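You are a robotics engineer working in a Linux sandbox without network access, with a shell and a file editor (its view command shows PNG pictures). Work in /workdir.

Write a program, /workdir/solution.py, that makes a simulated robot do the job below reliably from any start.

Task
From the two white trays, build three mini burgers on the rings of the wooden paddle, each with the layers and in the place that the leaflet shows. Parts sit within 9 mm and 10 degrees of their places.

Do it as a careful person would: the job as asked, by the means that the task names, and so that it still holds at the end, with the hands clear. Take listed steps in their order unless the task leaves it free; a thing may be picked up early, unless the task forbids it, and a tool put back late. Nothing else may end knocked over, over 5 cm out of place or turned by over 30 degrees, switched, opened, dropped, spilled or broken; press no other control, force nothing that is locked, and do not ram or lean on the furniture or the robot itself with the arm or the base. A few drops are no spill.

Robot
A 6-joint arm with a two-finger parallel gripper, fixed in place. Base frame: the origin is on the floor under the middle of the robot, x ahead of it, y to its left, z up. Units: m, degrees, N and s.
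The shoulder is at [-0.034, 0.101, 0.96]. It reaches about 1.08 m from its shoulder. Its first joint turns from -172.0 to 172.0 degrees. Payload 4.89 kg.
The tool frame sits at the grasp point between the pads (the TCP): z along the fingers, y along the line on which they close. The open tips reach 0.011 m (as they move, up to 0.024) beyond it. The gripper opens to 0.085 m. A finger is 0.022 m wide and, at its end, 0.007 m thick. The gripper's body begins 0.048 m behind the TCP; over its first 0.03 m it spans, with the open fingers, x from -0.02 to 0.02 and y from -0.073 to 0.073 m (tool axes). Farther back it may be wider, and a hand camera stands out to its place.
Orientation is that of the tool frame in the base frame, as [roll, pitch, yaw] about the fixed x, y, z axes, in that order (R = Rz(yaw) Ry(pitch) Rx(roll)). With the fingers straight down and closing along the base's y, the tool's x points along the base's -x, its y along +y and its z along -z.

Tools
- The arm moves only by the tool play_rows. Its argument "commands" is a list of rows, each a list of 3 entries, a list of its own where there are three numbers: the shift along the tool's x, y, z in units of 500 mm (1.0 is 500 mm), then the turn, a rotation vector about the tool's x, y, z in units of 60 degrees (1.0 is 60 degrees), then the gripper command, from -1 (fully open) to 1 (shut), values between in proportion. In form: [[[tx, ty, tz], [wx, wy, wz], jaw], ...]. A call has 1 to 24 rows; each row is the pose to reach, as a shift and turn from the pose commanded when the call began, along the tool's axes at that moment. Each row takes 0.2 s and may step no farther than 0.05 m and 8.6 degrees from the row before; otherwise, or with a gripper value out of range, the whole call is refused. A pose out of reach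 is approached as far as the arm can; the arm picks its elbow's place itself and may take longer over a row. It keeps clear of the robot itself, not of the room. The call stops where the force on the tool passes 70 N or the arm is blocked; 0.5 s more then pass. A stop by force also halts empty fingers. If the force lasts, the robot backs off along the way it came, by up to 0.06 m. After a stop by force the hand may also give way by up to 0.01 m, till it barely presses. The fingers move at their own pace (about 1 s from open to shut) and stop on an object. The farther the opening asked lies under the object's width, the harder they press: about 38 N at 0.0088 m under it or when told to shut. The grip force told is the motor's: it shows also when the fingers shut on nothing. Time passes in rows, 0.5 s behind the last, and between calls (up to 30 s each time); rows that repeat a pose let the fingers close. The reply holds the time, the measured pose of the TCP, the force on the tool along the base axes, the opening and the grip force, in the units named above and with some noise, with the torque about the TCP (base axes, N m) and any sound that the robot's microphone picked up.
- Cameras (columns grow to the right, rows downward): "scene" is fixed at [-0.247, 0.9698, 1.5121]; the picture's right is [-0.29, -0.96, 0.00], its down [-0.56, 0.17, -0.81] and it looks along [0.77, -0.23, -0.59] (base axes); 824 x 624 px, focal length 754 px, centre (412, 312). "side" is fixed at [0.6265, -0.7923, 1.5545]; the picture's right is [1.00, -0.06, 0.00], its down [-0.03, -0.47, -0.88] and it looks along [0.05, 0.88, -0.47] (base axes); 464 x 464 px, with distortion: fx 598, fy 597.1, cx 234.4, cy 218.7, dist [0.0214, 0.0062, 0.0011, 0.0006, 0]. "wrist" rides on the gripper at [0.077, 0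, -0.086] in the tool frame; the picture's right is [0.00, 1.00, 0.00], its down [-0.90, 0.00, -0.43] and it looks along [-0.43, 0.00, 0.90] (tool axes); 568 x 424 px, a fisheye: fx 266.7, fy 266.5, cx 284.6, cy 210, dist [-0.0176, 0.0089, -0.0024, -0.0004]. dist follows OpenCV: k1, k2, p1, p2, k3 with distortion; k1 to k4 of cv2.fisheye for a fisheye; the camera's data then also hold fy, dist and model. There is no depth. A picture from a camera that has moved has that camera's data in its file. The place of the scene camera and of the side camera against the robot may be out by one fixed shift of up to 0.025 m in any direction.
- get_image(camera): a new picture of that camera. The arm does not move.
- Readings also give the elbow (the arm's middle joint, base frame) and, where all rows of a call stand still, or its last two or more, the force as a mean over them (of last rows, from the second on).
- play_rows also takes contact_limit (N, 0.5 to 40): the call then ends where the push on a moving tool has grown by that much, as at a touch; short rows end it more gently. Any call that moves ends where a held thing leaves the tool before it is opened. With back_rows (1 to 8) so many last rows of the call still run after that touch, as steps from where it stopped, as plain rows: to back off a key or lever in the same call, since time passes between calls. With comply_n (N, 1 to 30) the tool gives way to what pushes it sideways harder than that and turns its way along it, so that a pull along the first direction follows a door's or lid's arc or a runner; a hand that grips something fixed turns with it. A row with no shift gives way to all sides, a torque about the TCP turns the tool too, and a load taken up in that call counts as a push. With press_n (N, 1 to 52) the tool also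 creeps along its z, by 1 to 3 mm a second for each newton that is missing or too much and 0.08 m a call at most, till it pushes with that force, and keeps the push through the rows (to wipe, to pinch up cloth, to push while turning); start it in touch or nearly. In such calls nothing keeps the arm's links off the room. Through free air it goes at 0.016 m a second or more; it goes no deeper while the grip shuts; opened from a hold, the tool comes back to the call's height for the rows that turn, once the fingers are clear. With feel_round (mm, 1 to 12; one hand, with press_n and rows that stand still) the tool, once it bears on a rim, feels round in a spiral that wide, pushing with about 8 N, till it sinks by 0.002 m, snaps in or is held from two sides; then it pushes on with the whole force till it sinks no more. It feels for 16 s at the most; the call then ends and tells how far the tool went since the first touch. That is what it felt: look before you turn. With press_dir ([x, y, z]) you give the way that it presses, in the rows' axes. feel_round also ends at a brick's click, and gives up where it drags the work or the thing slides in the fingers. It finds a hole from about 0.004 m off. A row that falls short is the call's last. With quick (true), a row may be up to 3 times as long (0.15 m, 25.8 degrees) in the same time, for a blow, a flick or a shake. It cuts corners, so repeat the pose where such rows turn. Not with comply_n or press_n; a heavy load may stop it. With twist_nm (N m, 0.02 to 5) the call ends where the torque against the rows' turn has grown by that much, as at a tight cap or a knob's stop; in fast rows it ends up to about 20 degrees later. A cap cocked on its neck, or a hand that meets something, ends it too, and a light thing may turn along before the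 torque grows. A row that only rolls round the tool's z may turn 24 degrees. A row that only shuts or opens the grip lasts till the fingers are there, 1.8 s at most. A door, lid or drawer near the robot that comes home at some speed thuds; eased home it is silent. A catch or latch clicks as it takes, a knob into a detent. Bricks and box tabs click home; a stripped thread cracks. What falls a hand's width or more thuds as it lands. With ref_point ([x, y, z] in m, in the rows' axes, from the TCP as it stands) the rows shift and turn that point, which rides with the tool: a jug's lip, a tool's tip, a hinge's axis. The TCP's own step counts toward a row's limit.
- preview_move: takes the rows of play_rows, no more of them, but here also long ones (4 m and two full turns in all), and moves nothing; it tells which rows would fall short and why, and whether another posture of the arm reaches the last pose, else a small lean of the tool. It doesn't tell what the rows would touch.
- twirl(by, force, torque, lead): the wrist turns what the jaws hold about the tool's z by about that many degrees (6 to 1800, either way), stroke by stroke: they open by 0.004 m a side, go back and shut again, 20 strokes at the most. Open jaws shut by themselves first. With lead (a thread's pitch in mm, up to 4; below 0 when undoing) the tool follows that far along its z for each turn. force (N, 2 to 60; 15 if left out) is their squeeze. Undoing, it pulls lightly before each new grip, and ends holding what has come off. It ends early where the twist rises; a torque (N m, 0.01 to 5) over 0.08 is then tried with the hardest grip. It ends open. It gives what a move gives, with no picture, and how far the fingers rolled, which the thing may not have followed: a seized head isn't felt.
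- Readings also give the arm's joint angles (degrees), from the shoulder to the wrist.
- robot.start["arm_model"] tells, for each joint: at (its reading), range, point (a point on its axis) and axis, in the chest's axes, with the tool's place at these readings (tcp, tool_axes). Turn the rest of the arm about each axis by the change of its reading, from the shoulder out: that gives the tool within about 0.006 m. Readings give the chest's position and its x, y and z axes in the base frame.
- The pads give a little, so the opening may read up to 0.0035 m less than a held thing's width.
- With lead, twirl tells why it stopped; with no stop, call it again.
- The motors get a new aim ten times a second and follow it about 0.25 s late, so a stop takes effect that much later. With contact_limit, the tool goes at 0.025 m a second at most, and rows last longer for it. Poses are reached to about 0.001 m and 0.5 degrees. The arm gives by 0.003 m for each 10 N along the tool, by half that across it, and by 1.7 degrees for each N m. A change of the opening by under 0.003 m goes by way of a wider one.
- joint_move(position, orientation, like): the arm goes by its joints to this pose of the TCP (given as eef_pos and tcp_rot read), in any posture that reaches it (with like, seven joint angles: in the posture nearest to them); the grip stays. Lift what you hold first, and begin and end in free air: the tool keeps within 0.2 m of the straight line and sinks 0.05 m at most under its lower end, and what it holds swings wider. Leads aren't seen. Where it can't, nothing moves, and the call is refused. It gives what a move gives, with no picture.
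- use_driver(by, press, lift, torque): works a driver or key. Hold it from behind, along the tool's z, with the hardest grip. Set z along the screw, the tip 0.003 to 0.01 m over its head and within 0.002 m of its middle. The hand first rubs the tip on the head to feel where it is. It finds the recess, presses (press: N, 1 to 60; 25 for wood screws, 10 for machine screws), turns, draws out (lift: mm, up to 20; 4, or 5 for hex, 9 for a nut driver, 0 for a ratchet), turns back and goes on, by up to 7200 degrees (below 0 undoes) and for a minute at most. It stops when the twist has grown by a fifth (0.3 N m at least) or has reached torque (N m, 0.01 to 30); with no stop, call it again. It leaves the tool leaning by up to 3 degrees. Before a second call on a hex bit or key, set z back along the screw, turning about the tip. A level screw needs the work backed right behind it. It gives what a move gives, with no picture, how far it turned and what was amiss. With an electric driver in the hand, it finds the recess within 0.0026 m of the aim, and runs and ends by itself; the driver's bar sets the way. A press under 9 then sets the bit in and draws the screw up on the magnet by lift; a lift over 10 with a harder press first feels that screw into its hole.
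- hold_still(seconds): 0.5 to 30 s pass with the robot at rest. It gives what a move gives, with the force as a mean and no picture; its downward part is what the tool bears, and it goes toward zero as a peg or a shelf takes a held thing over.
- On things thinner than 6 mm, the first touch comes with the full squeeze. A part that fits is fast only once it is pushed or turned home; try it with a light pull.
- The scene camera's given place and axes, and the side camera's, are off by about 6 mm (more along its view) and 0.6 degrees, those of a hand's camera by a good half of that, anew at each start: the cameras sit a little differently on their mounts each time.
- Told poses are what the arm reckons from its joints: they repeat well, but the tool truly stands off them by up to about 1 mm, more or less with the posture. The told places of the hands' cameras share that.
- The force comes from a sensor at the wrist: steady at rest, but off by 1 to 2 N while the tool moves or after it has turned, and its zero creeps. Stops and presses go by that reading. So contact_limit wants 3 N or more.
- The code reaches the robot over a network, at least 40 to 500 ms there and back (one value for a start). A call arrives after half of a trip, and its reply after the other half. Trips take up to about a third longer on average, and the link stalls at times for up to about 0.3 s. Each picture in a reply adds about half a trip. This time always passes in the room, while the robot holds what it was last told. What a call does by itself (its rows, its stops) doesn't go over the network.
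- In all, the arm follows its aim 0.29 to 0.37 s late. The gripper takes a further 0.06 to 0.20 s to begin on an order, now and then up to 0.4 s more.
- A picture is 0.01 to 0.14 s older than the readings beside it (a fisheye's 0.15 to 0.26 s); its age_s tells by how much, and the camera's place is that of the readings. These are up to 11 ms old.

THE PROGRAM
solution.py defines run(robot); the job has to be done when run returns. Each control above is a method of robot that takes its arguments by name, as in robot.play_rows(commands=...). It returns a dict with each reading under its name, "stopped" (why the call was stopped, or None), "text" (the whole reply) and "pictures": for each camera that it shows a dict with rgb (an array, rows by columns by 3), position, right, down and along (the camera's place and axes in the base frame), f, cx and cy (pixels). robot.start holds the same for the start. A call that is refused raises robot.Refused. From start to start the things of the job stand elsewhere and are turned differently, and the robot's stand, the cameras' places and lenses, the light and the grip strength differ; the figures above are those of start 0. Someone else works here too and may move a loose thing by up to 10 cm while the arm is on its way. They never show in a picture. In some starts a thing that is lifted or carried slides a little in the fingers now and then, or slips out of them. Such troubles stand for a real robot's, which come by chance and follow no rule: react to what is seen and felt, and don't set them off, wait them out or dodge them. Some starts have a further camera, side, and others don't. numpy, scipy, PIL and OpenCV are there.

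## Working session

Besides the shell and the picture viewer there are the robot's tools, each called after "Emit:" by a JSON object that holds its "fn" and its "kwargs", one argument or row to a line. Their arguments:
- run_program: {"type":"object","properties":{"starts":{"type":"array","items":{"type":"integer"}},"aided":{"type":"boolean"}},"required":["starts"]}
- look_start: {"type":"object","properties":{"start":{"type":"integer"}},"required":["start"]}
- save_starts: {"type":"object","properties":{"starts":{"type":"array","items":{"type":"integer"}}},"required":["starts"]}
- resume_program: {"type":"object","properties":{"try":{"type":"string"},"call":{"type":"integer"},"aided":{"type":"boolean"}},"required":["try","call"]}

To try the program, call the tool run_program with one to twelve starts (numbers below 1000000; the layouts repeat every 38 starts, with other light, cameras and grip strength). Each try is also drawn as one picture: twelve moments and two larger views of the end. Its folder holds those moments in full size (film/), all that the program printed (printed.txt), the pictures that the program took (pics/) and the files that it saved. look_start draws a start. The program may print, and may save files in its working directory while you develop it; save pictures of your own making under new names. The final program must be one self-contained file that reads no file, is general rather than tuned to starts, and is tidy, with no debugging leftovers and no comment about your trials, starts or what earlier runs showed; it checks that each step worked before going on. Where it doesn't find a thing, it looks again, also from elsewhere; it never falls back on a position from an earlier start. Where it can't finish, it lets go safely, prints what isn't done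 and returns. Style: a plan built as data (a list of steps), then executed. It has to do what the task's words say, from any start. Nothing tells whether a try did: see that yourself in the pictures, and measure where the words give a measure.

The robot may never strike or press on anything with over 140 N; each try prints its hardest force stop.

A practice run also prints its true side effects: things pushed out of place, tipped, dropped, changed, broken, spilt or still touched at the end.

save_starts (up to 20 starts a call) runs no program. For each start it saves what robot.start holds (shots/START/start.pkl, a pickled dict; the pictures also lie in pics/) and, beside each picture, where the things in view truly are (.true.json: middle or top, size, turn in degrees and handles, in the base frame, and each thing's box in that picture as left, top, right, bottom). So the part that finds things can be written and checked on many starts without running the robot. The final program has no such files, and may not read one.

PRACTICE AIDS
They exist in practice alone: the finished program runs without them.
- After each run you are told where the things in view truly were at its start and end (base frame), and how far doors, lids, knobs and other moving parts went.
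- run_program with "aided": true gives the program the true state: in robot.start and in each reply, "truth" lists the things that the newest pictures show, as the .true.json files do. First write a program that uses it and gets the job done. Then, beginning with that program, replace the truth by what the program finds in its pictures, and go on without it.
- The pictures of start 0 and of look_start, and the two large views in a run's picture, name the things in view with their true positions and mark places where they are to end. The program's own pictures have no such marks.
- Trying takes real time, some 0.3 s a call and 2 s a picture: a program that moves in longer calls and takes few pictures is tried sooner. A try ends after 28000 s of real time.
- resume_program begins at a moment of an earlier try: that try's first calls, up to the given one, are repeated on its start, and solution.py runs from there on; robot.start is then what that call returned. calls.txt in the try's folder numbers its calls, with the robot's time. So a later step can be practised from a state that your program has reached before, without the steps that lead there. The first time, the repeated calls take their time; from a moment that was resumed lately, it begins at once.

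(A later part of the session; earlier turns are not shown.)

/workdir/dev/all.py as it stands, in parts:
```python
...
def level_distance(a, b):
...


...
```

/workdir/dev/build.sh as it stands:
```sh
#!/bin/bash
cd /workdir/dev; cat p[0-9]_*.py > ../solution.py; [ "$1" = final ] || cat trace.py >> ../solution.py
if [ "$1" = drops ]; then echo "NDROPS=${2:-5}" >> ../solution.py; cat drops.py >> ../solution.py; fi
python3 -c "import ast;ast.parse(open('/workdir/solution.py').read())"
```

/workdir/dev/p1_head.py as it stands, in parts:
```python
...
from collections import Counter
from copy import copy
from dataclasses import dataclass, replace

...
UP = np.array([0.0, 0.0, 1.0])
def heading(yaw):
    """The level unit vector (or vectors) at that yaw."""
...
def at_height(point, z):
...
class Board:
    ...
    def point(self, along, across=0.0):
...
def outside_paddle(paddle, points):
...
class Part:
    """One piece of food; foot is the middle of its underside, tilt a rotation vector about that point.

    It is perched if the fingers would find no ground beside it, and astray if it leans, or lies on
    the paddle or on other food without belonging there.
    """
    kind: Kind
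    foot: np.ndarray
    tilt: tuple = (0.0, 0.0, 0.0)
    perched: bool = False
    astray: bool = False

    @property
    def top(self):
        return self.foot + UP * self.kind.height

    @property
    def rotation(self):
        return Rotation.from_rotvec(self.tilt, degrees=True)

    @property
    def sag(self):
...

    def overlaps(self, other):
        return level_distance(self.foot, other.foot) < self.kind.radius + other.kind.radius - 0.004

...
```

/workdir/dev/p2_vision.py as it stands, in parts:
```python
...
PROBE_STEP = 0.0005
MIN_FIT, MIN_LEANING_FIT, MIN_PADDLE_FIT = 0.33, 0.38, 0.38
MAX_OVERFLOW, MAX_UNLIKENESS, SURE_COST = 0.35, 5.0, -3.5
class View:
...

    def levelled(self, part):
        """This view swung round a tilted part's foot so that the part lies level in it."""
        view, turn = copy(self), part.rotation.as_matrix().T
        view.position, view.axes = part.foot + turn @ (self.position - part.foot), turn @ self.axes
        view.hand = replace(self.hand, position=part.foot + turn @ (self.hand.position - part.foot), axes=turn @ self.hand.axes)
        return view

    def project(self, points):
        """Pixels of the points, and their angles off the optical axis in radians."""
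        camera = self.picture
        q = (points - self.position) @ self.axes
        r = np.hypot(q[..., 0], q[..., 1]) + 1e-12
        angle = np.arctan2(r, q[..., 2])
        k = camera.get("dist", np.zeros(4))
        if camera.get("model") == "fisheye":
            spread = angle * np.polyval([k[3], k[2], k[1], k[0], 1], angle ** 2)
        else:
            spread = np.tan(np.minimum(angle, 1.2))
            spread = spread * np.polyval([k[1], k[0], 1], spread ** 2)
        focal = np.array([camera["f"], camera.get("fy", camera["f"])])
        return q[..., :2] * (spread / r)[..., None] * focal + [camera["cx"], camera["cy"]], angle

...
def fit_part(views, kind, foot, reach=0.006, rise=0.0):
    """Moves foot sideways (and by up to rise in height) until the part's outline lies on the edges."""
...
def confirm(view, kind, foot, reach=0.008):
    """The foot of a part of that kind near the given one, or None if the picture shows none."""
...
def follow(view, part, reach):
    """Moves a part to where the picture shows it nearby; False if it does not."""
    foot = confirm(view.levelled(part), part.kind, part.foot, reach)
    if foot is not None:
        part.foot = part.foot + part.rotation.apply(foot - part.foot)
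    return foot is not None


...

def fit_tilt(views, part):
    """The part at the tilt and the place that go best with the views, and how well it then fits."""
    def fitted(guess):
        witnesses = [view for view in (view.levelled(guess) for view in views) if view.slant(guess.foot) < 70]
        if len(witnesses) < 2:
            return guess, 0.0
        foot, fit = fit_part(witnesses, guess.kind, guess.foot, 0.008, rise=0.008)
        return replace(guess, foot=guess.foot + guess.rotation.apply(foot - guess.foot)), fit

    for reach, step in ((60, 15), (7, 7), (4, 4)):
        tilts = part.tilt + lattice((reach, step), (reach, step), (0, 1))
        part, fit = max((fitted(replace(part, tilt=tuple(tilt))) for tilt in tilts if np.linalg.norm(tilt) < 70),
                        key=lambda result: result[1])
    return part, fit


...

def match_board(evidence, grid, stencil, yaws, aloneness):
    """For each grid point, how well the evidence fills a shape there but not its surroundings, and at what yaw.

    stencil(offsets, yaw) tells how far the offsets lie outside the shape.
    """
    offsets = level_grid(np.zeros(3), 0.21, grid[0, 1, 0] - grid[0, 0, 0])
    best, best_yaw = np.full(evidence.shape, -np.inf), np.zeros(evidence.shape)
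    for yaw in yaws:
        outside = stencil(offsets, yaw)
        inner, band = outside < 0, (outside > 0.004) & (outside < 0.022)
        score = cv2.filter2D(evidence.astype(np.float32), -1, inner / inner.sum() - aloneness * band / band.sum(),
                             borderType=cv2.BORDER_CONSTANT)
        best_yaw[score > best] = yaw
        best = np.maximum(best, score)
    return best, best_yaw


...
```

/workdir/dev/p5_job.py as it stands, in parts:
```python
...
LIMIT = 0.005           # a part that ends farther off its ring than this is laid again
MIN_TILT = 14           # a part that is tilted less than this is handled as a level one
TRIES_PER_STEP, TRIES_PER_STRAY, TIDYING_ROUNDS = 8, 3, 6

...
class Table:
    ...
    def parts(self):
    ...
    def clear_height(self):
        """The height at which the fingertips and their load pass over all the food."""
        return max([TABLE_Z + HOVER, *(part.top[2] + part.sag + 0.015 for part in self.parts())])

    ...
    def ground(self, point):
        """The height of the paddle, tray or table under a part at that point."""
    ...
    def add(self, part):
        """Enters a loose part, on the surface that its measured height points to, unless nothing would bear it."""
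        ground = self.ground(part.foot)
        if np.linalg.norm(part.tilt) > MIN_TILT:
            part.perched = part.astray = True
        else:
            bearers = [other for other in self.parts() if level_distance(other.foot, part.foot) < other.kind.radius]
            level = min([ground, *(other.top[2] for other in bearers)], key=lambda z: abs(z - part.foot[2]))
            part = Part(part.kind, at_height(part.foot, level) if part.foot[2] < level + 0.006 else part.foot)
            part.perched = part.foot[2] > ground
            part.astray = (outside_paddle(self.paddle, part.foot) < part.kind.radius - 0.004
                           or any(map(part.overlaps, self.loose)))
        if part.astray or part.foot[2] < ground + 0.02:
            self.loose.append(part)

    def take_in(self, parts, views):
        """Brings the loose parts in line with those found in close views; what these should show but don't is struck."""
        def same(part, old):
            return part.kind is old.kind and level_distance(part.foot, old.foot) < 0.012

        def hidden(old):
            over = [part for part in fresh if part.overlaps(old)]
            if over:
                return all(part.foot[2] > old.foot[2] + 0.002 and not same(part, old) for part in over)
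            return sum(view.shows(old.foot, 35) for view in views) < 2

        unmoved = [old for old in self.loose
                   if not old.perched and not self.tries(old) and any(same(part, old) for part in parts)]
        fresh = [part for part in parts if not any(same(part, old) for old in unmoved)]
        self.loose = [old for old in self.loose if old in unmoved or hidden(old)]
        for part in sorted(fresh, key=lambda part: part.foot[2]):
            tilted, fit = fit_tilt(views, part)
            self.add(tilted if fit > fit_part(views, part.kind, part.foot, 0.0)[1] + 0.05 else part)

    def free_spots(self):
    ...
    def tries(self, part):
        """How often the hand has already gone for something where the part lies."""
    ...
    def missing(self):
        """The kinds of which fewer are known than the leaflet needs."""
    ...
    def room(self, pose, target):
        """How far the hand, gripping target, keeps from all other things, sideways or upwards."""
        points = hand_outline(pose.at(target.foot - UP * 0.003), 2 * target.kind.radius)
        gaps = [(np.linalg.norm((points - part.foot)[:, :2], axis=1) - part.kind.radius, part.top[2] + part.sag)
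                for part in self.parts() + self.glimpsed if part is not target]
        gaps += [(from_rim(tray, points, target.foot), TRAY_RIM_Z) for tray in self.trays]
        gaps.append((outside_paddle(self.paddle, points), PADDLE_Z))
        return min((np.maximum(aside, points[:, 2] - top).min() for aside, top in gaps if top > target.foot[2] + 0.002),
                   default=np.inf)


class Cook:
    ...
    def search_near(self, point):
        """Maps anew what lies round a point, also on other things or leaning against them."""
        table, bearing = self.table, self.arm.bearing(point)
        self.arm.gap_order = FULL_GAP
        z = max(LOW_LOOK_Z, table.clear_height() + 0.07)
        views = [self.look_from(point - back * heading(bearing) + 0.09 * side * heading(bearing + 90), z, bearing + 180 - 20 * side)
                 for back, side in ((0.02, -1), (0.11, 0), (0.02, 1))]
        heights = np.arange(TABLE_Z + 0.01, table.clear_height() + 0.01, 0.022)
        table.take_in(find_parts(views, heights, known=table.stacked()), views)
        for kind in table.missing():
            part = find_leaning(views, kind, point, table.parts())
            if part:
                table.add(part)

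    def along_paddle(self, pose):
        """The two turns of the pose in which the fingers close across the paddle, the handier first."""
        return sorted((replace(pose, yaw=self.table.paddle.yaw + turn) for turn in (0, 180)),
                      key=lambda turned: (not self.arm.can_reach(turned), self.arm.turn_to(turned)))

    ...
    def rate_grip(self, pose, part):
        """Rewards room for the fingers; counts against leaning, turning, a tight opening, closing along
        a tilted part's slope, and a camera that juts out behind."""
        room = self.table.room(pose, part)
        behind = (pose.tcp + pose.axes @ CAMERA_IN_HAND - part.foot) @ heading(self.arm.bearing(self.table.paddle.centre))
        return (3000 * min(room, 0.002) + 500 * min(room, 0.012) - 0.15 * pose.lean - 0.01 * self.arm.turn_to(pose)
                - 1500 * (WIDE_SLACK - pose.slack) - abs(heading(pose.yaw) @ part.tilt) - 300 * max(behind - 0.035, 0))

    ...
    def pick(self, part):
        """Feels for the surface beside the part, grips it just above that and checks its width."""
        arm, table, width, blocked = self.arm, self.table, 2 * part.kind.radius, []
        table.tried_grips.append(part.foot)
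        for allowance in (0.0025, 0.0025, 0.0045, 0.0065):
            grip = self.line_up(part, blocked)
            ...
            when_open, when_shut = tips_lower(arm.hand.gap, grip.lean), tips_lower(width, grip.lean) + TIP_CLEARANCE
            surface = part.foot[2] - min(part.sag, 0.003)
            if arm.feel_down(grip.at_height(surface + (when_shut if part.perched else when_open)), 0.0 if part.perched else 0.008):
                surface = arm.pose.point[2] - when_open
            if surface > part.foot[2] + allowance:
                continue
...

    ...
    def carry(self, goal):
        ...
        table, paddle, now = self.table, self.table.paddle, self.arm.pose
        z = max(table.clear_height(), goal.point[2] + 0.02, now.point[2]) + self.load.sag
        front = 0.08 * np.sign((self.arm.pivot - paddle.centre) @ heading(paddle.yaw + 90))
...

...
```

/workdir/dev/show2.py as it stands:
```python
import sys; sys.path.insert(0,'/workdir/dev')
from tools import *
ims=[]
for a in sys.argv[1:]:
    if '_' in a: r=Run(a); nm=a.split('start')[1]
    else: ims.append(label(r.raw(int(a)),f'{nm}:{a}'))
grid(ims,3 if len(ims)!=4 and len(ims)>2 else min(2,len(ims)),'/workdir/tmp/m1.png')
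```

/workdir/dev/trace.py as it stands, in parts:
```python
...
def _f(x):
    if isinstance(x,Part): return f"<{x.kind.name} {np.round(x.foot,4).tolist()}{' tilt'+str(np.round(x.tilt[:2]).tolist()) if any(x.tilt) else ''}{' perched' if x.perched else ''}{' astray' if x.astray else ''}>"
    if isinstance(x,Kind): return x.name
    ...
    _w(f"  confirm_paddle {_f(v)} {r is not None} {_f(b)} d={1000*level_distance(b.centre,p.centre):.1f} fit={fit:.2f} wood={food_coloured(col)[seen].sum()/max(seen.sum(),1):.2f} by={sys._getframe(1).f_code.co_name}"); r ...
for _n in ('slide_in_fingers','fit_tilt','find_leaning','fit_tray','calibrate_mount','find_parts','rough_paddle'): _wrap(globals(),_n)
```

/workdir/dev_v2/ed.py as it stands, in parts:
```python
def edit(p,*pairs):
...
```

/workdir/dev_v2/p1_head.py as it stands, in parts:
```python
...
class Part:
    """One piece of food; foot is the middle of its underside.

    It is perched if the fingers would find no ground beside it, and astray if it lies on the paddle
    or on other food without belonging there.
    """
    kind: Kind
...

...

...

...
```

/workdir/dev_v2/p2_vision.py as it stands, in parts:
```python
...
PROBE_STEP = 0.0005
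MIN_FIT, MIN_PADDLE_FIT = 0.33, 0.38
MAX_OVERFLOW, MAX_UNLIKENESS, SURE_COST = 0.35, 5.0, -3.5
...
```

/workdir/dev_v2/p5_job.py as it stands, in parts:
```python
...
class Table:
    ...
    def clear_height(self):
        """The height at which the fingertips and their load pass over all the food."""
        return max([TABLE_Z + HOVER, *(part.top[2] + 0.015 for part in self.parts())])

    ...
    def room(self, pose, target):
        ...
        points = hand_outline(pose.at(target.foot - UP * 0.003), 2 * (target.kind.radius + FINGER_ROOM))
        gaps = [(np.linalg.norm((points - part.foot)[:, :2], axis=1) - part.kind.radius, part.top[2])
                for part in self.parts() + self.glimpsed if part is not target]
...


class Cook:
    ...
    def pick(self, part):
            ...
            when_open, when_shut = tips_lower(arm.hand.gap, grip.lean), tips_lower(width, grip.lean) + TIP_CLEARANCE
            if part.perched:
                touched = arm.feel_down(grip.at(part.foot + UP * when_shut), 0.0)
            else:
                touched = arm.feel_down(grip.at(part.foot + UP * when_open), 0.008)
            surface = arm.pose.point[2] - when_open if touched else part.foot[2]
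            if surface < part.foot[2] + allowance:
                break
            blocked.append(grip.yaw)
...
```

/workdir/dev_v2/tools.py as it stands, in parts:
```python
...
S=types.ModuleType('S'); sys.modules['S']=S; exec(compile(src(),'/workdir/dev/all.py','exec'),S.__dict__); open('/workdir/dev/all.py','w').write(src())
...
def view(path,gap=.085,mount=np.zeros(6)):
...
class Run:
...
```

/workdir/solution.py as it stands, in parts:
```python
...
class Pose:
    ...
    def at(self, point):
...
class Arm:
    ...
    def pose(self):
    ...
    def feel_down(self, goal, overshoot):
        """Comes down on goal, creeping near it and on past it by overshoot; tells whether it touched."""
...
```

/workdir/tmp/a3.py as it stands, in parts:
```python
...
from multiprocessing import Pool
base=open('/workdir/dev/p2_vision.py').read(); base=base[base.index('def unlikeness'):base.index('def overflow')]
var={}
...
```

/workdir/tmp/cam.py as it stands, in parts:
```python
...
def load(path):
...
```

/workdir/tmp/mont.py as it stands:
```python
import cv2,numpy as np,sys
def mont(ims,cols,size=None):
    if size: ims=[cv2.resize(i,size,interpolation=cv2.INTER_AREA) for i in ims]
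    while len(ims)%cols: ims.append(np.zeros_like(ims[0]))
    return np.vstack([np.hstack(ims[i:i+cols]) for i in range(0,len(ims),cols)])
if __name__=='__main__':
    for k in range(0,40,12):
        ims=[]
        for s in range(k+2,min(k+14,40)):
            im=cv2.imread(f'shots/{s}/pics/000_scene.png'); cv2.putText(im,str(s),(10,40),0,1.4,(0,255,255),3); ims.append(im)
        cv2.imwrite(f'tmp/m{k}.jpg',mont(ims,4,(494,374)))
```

```bash
cd /workdir; grep -n -B3 -A22 "pick \[, <onion" runs/010_start17/trace.txt | grep "onion\|feel\|set_gap \[, 0.04" | cut -c1-210 | sed -n 1,40p; grep "< survey" runs/010_start17/trace.txt | head -1 | grep -o "<onion[^>]*>"; echo; grep -B12 "lies\|check_stack" runs/010_start19/trace.txt | grep "slide_in\|check_stack.*\|feel_down.*0.006\]" | awk '/slide_in/{s=$0} /feel_down/{f=$0} / d=[4-9]\./{print f; print s; print}' | cut -c1-200 | head -20; grep -B6 "!!.*expected height" runs/010_start15/trace.txt | cut -c1-200
```

```text
346- 583.5 > perform [, onion as layer 4 on ring 3]
348: 583.5 > pick [, <onion [0.8148, 0.4688, 0.804]>]
349- 583.5   choose_grip [, <onion [0.8148, 0.4688, 0.804]>, []] -> P([0.8148, 0.4688, 0.804],260,0) room=3.2
350- 587.6   confirm [V87, onion, [0.8148, 0.4688, 0.804], 0.014] -> [0.8144, 0.4686, 0.804] d=0.4 fit=0.71 unl=0.2 rival=29.6 patty by=refresh
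352- 587.6   choose_grip [, <onion [0.8144, 0.4686, 0.804]>, []] -> P([0.8144, 0.4686, 0.804],260,0) room=3.6
353- 593.3   feel_down [, P([0.8144, 0.4686, 0.8021],260,0), 0.008] -> True dz=-0.5 dxy=0.2 gap=0.0599 F=[-0.4, 0.5, 1.1]
354- 597.4   set_gap [, 0.0435] -> None 0.05 36.1
355- 597.4 > place [, onion as layer 4 on ring 3]
357- 605.0   feel_down [, P([0.6778, 0.5539, 0.8543],-45,0), 0.006] -> True dz=-0.8 dxy=0.3 gap=0.05 F=[0.0, -0.2, 0.4]
358- 605.0   slide_in_fingers [V89, onion, [0.6776, 0.5537, 0.853], [0.7093, -0.7049, 0.0]] -> 0.001201 
364- 611.3   confirm [V90, onion, [0.6778, 0.5539, 0.853], 0.012] -> [0.6782, 0.5545, 0.853] d=0.7 fit=0.65 unl=0.5 rival=16.4 patty by=check_stack
365- 611.3 > perform [, onion as layer 5 on ring 1]
367: 611.3 > pick [, <onion [1.0325, 0.2367, 0.8083] perched>]
368- 611.3   choose_grip [, <onion [1.0325, 0.2367, 0.8083] perched>, []] -> P([1.0325, 0.2367, 0.8083],340,32) room=70.0
369- 616.5   confirm [V91, onion, [1.0325, 0.2367, 0.8083], 0.014] -> [1.038, 0.2378, 0.8083] err=1.1 d=5.6 fit=0.69 unl=0.1 rival=33.2 patty by=refresh
371- 616.5   choose_grip [, <onion [1.038, 0.2378, 0.8083] perched>, []] -> P([1.038, 0.2378, 0.8083],345,32) room=78.0
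372- 621.6   feel_down [, P([1.038, 0.2378, 0.8095],345,32), 0] -> False dz=0.1 dxy=0.4 gap=0.0605 F=[-0.6, -0.3, 0.0]
373- 625.1   set_gap [, 0.0435] -> None 0.0435 0.0
375- 627.2   choose_grip [, <onion [1.038, 0.2378, 0.8083] perched>, [345]] -> P([1.038, 0.2378, 0.8083],45,32) room=68.0
376- 643.5   confirm [V92, onion, [1.038, 0.2378, 0.8083], 0.014] -> [1.038, 0.239, 0.8083] err=1.4 d=1.2 fit=0.70 unl=0.1 rival=32.8 patty by=refresh
378- 643.5   choose_grip [, <onion [1.038, 0.239, 0.8083] perched>, [345]] -> P([1.038, 0.239, 0.8083],45,32) room=67.8
379- 648.5   feel_down [, P([1.038, 0.239, 0.8095],45,32), 0] -> False dz=0.5 dxy=0.3 gap=0.0605 F=[-0.3, -0.5, -0.1]
380- 652.0   set_gap [, 0.0435] -> None 0.0435 0.0
382- 653.8   choose_grip [, <onion [1.038, 0.239, 0.8083] perched>, [345, 45]] -> P([1.038, 0.239, 0.8083],45,32) room=67.8
383- 656.4   confirm [V93, onion, [1.038, 0.239, 0.8083], 0.014] -> [1.0381, 0.2394, 0.8083] err=1.2 d=0.5 fit=0.70 unl=0.1 rival=33.1 patty by=refresh
385- 656.4   choose_grip [, <onion [1.0381, 0.2394, 0.8083] perched>, [345, 45]] -> P([1.0381, 0.2394, 0.8083],45,32) room=67.9
386- 661.3   feel_down [, P([1.0381, 0.2394, 0.8095],45,32), 0] -> False dz=0.4 dxy=0.8 gap=0.0605 F=[-0.4, 0.0, 0.0]
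387- 664.9   set_gap [, 0.0435] -> None 0.0435 0.0
389- 666.9   choose_grip [, <onion [1.0381, 0.2394, 0.8083] perched>, [345, 45, 45]] -> P([1.0381, 0.2394, 0.8083],345,32) room=77.4
406- 710.2   confirm [V98, onion, [0.6782, 0.5531, 0.853], 0.012] -> [0.6786, 0.5538, 0.853] d=0.8 fit=0.54 unl=1.2 rival=17.6 patty by=check_stack
407- 710.2 > perform [, onion as layer 5 on ring 1]
409: 710.2 > pick [, <onion [1.0374, 0.2387, 0.8]>]
410- 710.2   choose_grip [, <onion [1.0374, 0.2387, 0.8]>, []] -> P([1.0374, 0.2387, 0.8],50,32) room=35.0
411- 715.2   confirm [V99, onion, [1.0374, 0.2387, 0.8], 0.014] -> [1.0389, 0.2385, 0.8] err=1.0 d=1.5 fit=0.70 unl=0.1 rival=32.9 patty by=refresh
413- 715.2   choose_grip [, <onion [1.0389, 0.2385, 0.8]>, []] -> P([1.0389, 0.2385, 0.8],45,32) room=35.0
414- 720.5   feel_down [, P([1.0389, 0.2385, 0.7983],45,32), 0.008] -> True dz=-0.4 dxy=0.3 gap=0.0605 F=[-0.7, 0.7, 1.1]
415- 724.2   set_gap [, 0.0435] -> None 0.05 33.3
416- 724.2 > place [, onion as layer 5 on ring 1]
418- 736.6   feel_down [, P([0.5505, 0.68, 0.8652],135,32), 0.006] -> True dz=-0.8 dxy=1.0 gap=0.05 F=[0.7, 0.5, 0.9]
419- 736.6   slide_in_fingers [V101, onion, [0.5515, 0.68, 0.864], [-0.7094, 0.7048, 0.0]] -> -3.605e-06 
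<onion [0.8145, 0.4694, 0.804]>
<onion [1.0325, 0.2367, 0.8083] perched>

 297.1   feel_down [, P([0.5092, 0.6514, 0.8416],-45,0), 0.006] -> True dz=0.3 dxy=0.5 gap=0.0536 F=[0.6, 0.4, 1.5]
 297.1   slide_in_fingers [V50, patty, [0.509, 0.6518, 0.841], [0.7026, -0.7116, 0.0]] -> 0.001703 
 372.2   confirm [V57, cheese, [0.4459, 0.7153, 0.844], 0.012] -> [0.4503, 0.7117, 0.844] err=1.3 d=5.7 fit=0.59 unl=0.2 rival=6.3 bun bottom by=check_stack
 297.1   feel_down [, P([0.5092, 0.6514, 0.8416],-45,0), 0.006] -> True dz=0.3 dxy=0.5 gap=0.0536 F=[0.6, 0.4, 1.5]
 297.1   slide_in_fingers [V50, patty, [0.509, 0.6518, 0.841], [0.7026, -0.7116, 0.0]] -> 0.001703 
 374.3   confirm [V58, cheese, [0.4459, 0.7153, 0.844], 0.022] -> [0.4502, 0.7118, 0.844] err=1.3 d=5.6 fit=0.65 unl=0.5 rival=6.7 bun bottom by=check_stack
 297.1   feel_down [, P([0.5092, 0.6514, 0.8416],-45,0), 0.006] -> True dz=0.3 dxy=0.5 gap=0.0536 F=[0.6, 0.4, 1.5]
 297.1   slide_in_fingers [V50, patty, [0.509, 0.6518, 0.841], [0.7026, -0.7116, 0.0]] -> 0.001703 
 402.5   confirm [V60, patty, [0.4458, 0.7154, 0.832], 0.012] -> [0.4511, 0.711, 0.832] err=2.4 d=6.9 fit=0.59 unl=0.2 rival=4.1 tomato by=check_stack
 297.1   feel_down [, P([0.5092, 0.6514, 0.8416],-45,0), 0.006] -> True dz=0.3 dxy=0.5 gap=0.0536 F=[0.6, 0.4, 1.5]
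 297.1   slide_in_fingers [V50, patty, [0.509, 0.6518, 0.841], [0.7026, -0.7116, 0.0]] -> 0.001703 
 404.5   confirm [V61, patty, [0.4458, 0.7154, 0.832], 0.022] -> [0.4511, 0.7111, 0.832] err=2.3 d=6.8 fit=0.68 unl=0.3 rival=3.3 tomato by=check_stack
 588.6   feel_down [, P([0.4458, 0.7154, 0.8526],135,0), 0.006] -> True dz=0.2 dxy=0.7 gap=0.0533 F=[-0.4, 0.2, 1.0]
 588.6   slide_in_fingers [V83, patty, [0.4464, 0.7157, 0.852], [-0.703, 0.7112, 0.0]] -> -0.0001138 
 666.6   confirm [V96, cheese, [0.5091, 0.6515, 0.853], 0.022] -> [0.5064, 0.6436, 0.853] err=1.4 d=8.3 fit=0.75 unl=0.3 rival=5.1 bun bottom by=check_stack
 187.6   choose_grip [, <bun bottom [0.671, 0.3464, 0.8086] perched>, []] -> P([0.671, 0.3464, 0.8086],135,0) room=13.4
 193.2   feel_down [, P([0.671, 0.3464, 0.8091],135,0), 0] -> False dz=0.2 dxy=0.1 gap=0.0644 F=[0.0, -0.5, -0.1]
 196.8   set_gap [, 0.0475] -> None 0.0527 23.7
 196.8 > place [, bun bottom as layer 1 on ring 3]
 199.9   confirm_paddle V34 True B([0.6208, 0.5552, 0.816],-46.4) d=0.0 fit=0.80 wood=1.00 by=place
 203.3   feel_down [, P([0.6818, 0.4912, 0.8166],134,0), 0.006] -> True dz=9.2 dxy=0.4 gap=0.0527 F=[0.5, 0.3, 1.0]
 203.3 !! perform Setback('the bun bottom did not meet its stack at the expected height')
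```

```bash
cd /workdir; grep -A32 "DROP rim patty" runs/010_start19/trace.txt | grep "DROP\|feel\|choose\|check_stack" | cut -c1-200; python3 - <<'E'
import sys; sys.path.insert(0,'/workdir/dev')
from tools import *
r=Run('010_start19')
for n in range(51,58):
    t=r.meta[n-1][5] or []; t=t['things'] if isinstance(t,dict) else t
    print(n,[(x['name'][-6:],x['centre']) for x in t if S.level_distance(x['centre'],(.446,.715))<.02])
E
grep -h "tight" runs/010*/trace.txt | grep choose | cut -c1-150 | head -20; grep -h slide_in runs/010*/trace.txt | awk '{v=$NF*1000; if (v>2.5||v<-2.5) print}' | cut -c1-150
```

```text
 329.0 DROP rim patty at P([0.4151, 0.7592, 0.8683],-45,0) off 233
 341.2   choose_grip [, <bun top [0.3303, 0.7871, 0.8018] tilt[-15.0, -3.0] perched astray>, []] -> P([0.3303, 0.7871, 0.8018],215,0) room=11.1
 346.2   choose_grip [, <bun top [0.3323, 0.7864, 0.8021] tilt[-15.0, -3.0] perched astray>, []] -> P([0.3323, 0.7864, 0.8021],210,0) room=12.3
 351.6   feel_down [, P([0.3323, 0.7864, 0.7996],210,0), 0] -> False dz=1.5 dxy=0.3 gap=0.0645 F=[0.1, 1.1, 2.3]
 364.8   feel_down [, P([0.2836, 0.8335, 0.8046],210,0), 0.015] -> True dz=-0.8 dxy=0.4 gap=0.0527 F=[0.3, 0.3, 1.0]
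 372.2   confirm [V57, cheese, [0.4459, 0.7153, 0.844], 0.012] -> [0.4503, 0.7117, 0.844] err=1.3 d=5.7 fit=0.59 unl=0.2 rival=6.3 bun bottom by=check_stack
 374.3   confirm [V58, cheese, [0.4459, 0.7153, 0.844], 0.022] -> [0.4502, 0.7118, 0.844] err=1.3 d=5.6 fit=0.65 unl=0.5 rival=6.7 bun bottom by=check_stack
 374.3   confirm [V57, patty, [0.5091, 0.6513, 0.841], 0.012] -> [0.5107, 0.6509, 0.841] err=0.8 d=1.7 fit=0.63 unl=0.2 rival=3.9 tomato by=check_stack
 374.3   confirm [V57, tomato, [0.5724, 0.5873, 0.832], 0.012] -> [0.5727, 0.5875, 0.832] err=0.9 d=0.4 fit=0.69 unl=0.4 rival=12.1 bun top by=check_stack
 374.3   choose_grip [, <cheese [0.4502, 0.7118, 0.844] perched astray>, []] -> P([0.4502, 0.7118, 0.844],135,0) room=52.2
51 [(' patty', [0.445, 0.717, 0.838]), (' round', [0.446, 0.715, 0.848]), ('bottom', [0.444, 0.718, 0.824])]
52 [(' patty', [0.445, 0.717, 0.838]), (' round', [0.446, 0.715, 0.848]), ('bottom', [0.444, 0.718, 0.824])]
53 [(' patty', [0.449, 0.712, 0.838]), (' round', [0.449, 0.712, 0.848]), ('bottom', [0.444, 0.718, 0.824])]
54 [(' patty', [0.449, 0.712, 0.838]), (' round', [0.449, 0.712, 0.848]), ('bottom', [0.444, 0.718, 0.824])]
55 [(' patty', [0.449, 0.712, 0.838]), (' round', [0.449, 0.712, 0.848]), ('bottom', [0.444, 0.718, 0.824])]
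56 [(' patty', [0.449, 0.712, 0.838]), (' round', [0.449, 0.712, 0.848]), ('bottom', [0.444, 0.718, 0.824])]
57 [(' patty', [0.449, 0.712, 0.838]), (' round', [0.449, 0.712, 0.848]), ('bottom', [0.444, 0.718, 0.824])]
 309.7   choose_grip [, <cucumber [0.4059, 0.6787, 0.804]>, []] -> P([0.4059, 0.6787, 0.804],90,32) tight room=2.1
 313.5   choose_grip [, <cucumber [0.4061, 0.6789, 0.804]>, []] -> P([0.4061, 0.6789, 0.804],90,32) tight room=2.3
  84.6   choose_grip [, <bun bottom [0.3765, 0.7668, 0.804]>, []] -> P([0.3765, 0.7668, 0.804],225,0) tight room=3.2
  87.3   choose_grip [, <bun bottom [0.3765, 0.7668, 0.804]>, []] -> P([0.3765, 0.7668, 0.804],225,0) tight room=3.2
 945.0   slide_in_fingers [V128, bun top, [0.5717, 0.5196, 0.871], [0.7049, -0.7093, 0.0]] -> 0.002518 
 501.6   slide_in_fingers [V74, patty, [0.5565, 0.5425, 0.852], [-0.7279, 0.6857, 0.0]] -> 0.003538 
 510.1   slide_in_fingers [V74, patty, [0.5728, 0.5875, 0.841], [0.7024, -0.7118, 0.0]] -> 0.003098 
```

```bash
cd /workdir; cp -r dev dev_v3_leaning; cd dev; python3 - <<'E'
from ed import edit
def cut(f,a,b):
    s=open(f).read(); i=s.index(a); j=s.index(b,i); open(f,'w').write(s[:i]+s[j:])
edit('p1_head.py',("from copy import copy\n",""),
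('''foot is the middle of its underside, tilt a rotation vector about that point.

    It is perched if the fingers would find no ground beside it, and astray if it leans, or lies on
    the paddle or on other food without belonging there.
''','''foot is the middle of its underside.

    It is perched if other food bears it, and astray if it lies on the paddle or on other food, even
    partly, without belonging there.
'''),("    tilt: tuple = (0.0, 0.0, 0.0)\n",""))
cut('p1_head.py',"    @property\n    def rotation","    def overlaps")
edit('p2_vision.py',("MIN_FIT, MIN_LEANING_FIT, MIN_PADDLE_FIT = 0.33, 0.38, 0.38","MIN_FIT, MIN_PADDLE_FIT = 0.33, 0.38"),
('''    foot = confirm(view.levelled(part), part.kind, part.foot, reach)
    if foot is not None:
        part.foot = part.foot + part.rotation.apply(foot - part.foot)
''','''    foot = confirm(view, part.kind, part.foot, reach)
    if foot is not None:
        part.foot = foot
'''))
cut('p2_vision.py',"    def levelled(","    def project(")
cut('p2_vision.py',"def fit_tilt(","def match_board(")
cut('p5_job.py',"MIN_TILT = ","TRIES_PER_STEP, ")
cut('p5_job.py',"        for kind in table.missing():\n            part = find_leaning","\n    def along_paddle")
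s=open('p5_job.py').read(); i=s.index("        if np.linalg.norm(part.tilt) > MIN_TILT:"); j=s.index("        if part.astray or part.foot[2] <")
s=s[:i]+'''        bearers = [other for other in self.parts() if level_distance(other.foot, part.foot) < other.kind.radius]
        level = min([ground, *(other.top[2] for other in bearers)], key=lambda z: abs(z - part.foot[2]))
        if part.foot[2] < level + 0.006:
            part.foot = at_height(part.foot, level)
        part.perched = level > ground
        part.astray = (outside_paddle(self.paddle, part.foot) < part.kind.radius - 0.004
                       or any(map(part.overlaps, self.loose)))
'''+s[j:]
open('p5_job.py','w').write(s)
edit('p5_job.py',
("part.top[2] + part.sag + 0.015","part.top[2] + 0.015"),
('''            tilted, fit = fit_tilt(views, part)
            self.add(tilted if fit > fit_part(views, part.kind, part.foot, 0.0)[1] + 0.05 else part)
''','''            self.add(part)
'''),
("part.top[2] + part.sag)","part.top[2])"),
('''        """Rewards room for the fingers; counts against leaning, turning, a tight opening, closing along
        a tilted part's slope, and a camera that juts out behind."""''','''        """Rewards room for the fingers; counts against leaning, turning, little slack and a camera jutting out behind."""'''),
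(" - abs(heading(pose.yaw) @ part.tilt)",""),
(" + self.load.sag",""),
('''            surface = part.foot[2] - min(part.sag, 0.003)
            if arm.feel_down(grip.at_height(surface + (when_shut if part.perched else when_open)), 0.0 if part.perched else 0.008):
                surface = arm.pose.point[2] - when_open
''','''            if part.perched:
                touched = arm.feel_down(grip.at(part.foot + UP * when_shut), 0.0)
            else:
                raised = min(part.foot[2] - table.ground(part.foot), 0.008)
                touched = arm.feel_down(grip.at(part.foot + UP * when_open), 0.008 + max(raised, 0.0))
            surface = arm.pose.point[2] - when_open if touched else part.foot[2]
'''),
("if not old.perched and not self.tries(old)","if not old.astray and not self.tries(old)"),
)
edit('trace.py',("{' tilt'+str(np.round(x.tilt[:2]).tolist()) if any(x.tilt) else ''}",""),("'fit_tilt','find_leaning',",""))
E
./build.sh; grep -n "tilt\|sag" ../solution.py; cat t4.py
```

```text
607:    def __init__(self, message, spots=()):
608:        super().__init__(message)
710:        turn, tilt = self.unwound_yaw(goal) - self.unwound_yaw(start), goal.lean - start.lean
711:        length = max(np.linalg.norm(goal.point - start.point) / (pace * self.ROW_SHIFT), np.hypot(turn, tilt) / self.ROW_TURN)
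714:        return [self.within_reach(Pose(start.point + s * (goal.point - start.point), start.yaw + s * turn, start.lean + s * tilt))
from tools import *
import time
for s in (20,23,24,29,38,13,27,35):
    f=sorted(glob.glob(f'/workdir/runs/005_start{s}/pics/*wrist.png'))[1:]
    V=[view(x) for x in f]; T=true_paddle(s)
    m,b,e=S.calibrate_mount(V[:4],S.rough_paddle(V[1:2],T.centre,.3))
    for v in V: v.remount(m)
    t=time.time(); P=S.find_parts(V); t=time.time()-t; err=[]
    for th in truth(s):
        if th['name'] in NAMES:
            p=min(P,key=lambda p:S.level_distance(p.foot,th['centre'])); d=S.level_distance(p.foot,th['centre'])
            if d<.02:
                err.append((d,abs(p.foot[2]-th['foot_top_z'][0])))
                if p.kind.name!=NAMES[th['name']]: print('  wrong',p.kind.name,th['name'])
    print(s,len(P),dict(S.Counter(p.kind.name for p in P)),np.max(err,0),round(t,1),[(np.round(x.centre[:2],3).tolist(),round(x.yaw)) for x in S.find_trays(V,b.centre,P)])
```

```bash
cd /workdir/dev; python3 t4.py | cut -c1-170
```

```text
20 12 {'tomato': 1, 'bun top': 3, 'patty': 4, 'cheese': 1, 'onion': 1, 'cucumber': 1, 'bun bottom': 1} [0.0029 0.0034] 2.0 [([0.285, 0.693], -45), ([0.724, 0.253], -45)]
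23 13 {'tomato': 1, 'bun top': 3, 'cheese': 1, 'cucumber': 2, 'patty': 4, 'bun bottom': 1, 'onion': 1} [0.002  0.0018] 1.7 [([0.39, 0.658], -45), ([0.828, 0.22], -45)]
24 13 {'tomato': 1, 'bun top': 3, 'cucumber': 2, 'patty': 4, 'onion': 2, 'bun bottom': 1} [0.0042 0.0025] 1.7 [([0.721, 0.325], -45), ([0.281, 0.763], -45)]
29 12 {'tomato': 2, 'bun top': 3, 'patty': 4, 'onion': 1, 'bun bottom': 1, 'cucumber': 1} [0.0039 0.0056] 1.8 [([0.792, 0.325], -45), ([0.354, 0.764], -45)]
38 15 {'bun top': 3, 'cheese': 2, 'cucumber': 2, 'patty': 4, 'bun bottom': 3, 'onion': 1} [0.0024 0.0018] 1.7 [([0.862, 0.323], -45), ([0.423, 0.756], -44)]
13 14 {'tomato': 1, 'cheese': 2, 'cucumber': 1, 'bun top': 3, 'patty': 3, 'bun bottom': 2, 'onion': 2} [0.0015 0.0046] 1.6 [([0.354, 0.765], -45), ([0.793, 0.325], -45)]
27 13 {'cheese': 2, 'bun top': 3, 'patty': 3, 'cucumber': 2, 'bun bottom': 2, 'onion': 1} [0.0015 0.0021] 1.7 [([0.757, 0.288], -45), ([0.32, 0.722], -45)]
35 13 {'tomato': 1, 'cheese': 1, 'patty': 4, 'bun top': 2, 'cucumber': 2, 'bun bottom': 2, 'onion': 1} [0.0035 0.0028] 2.1 [([0.756, 0.218], -45), ([0.317, 0.657], -45)]
```

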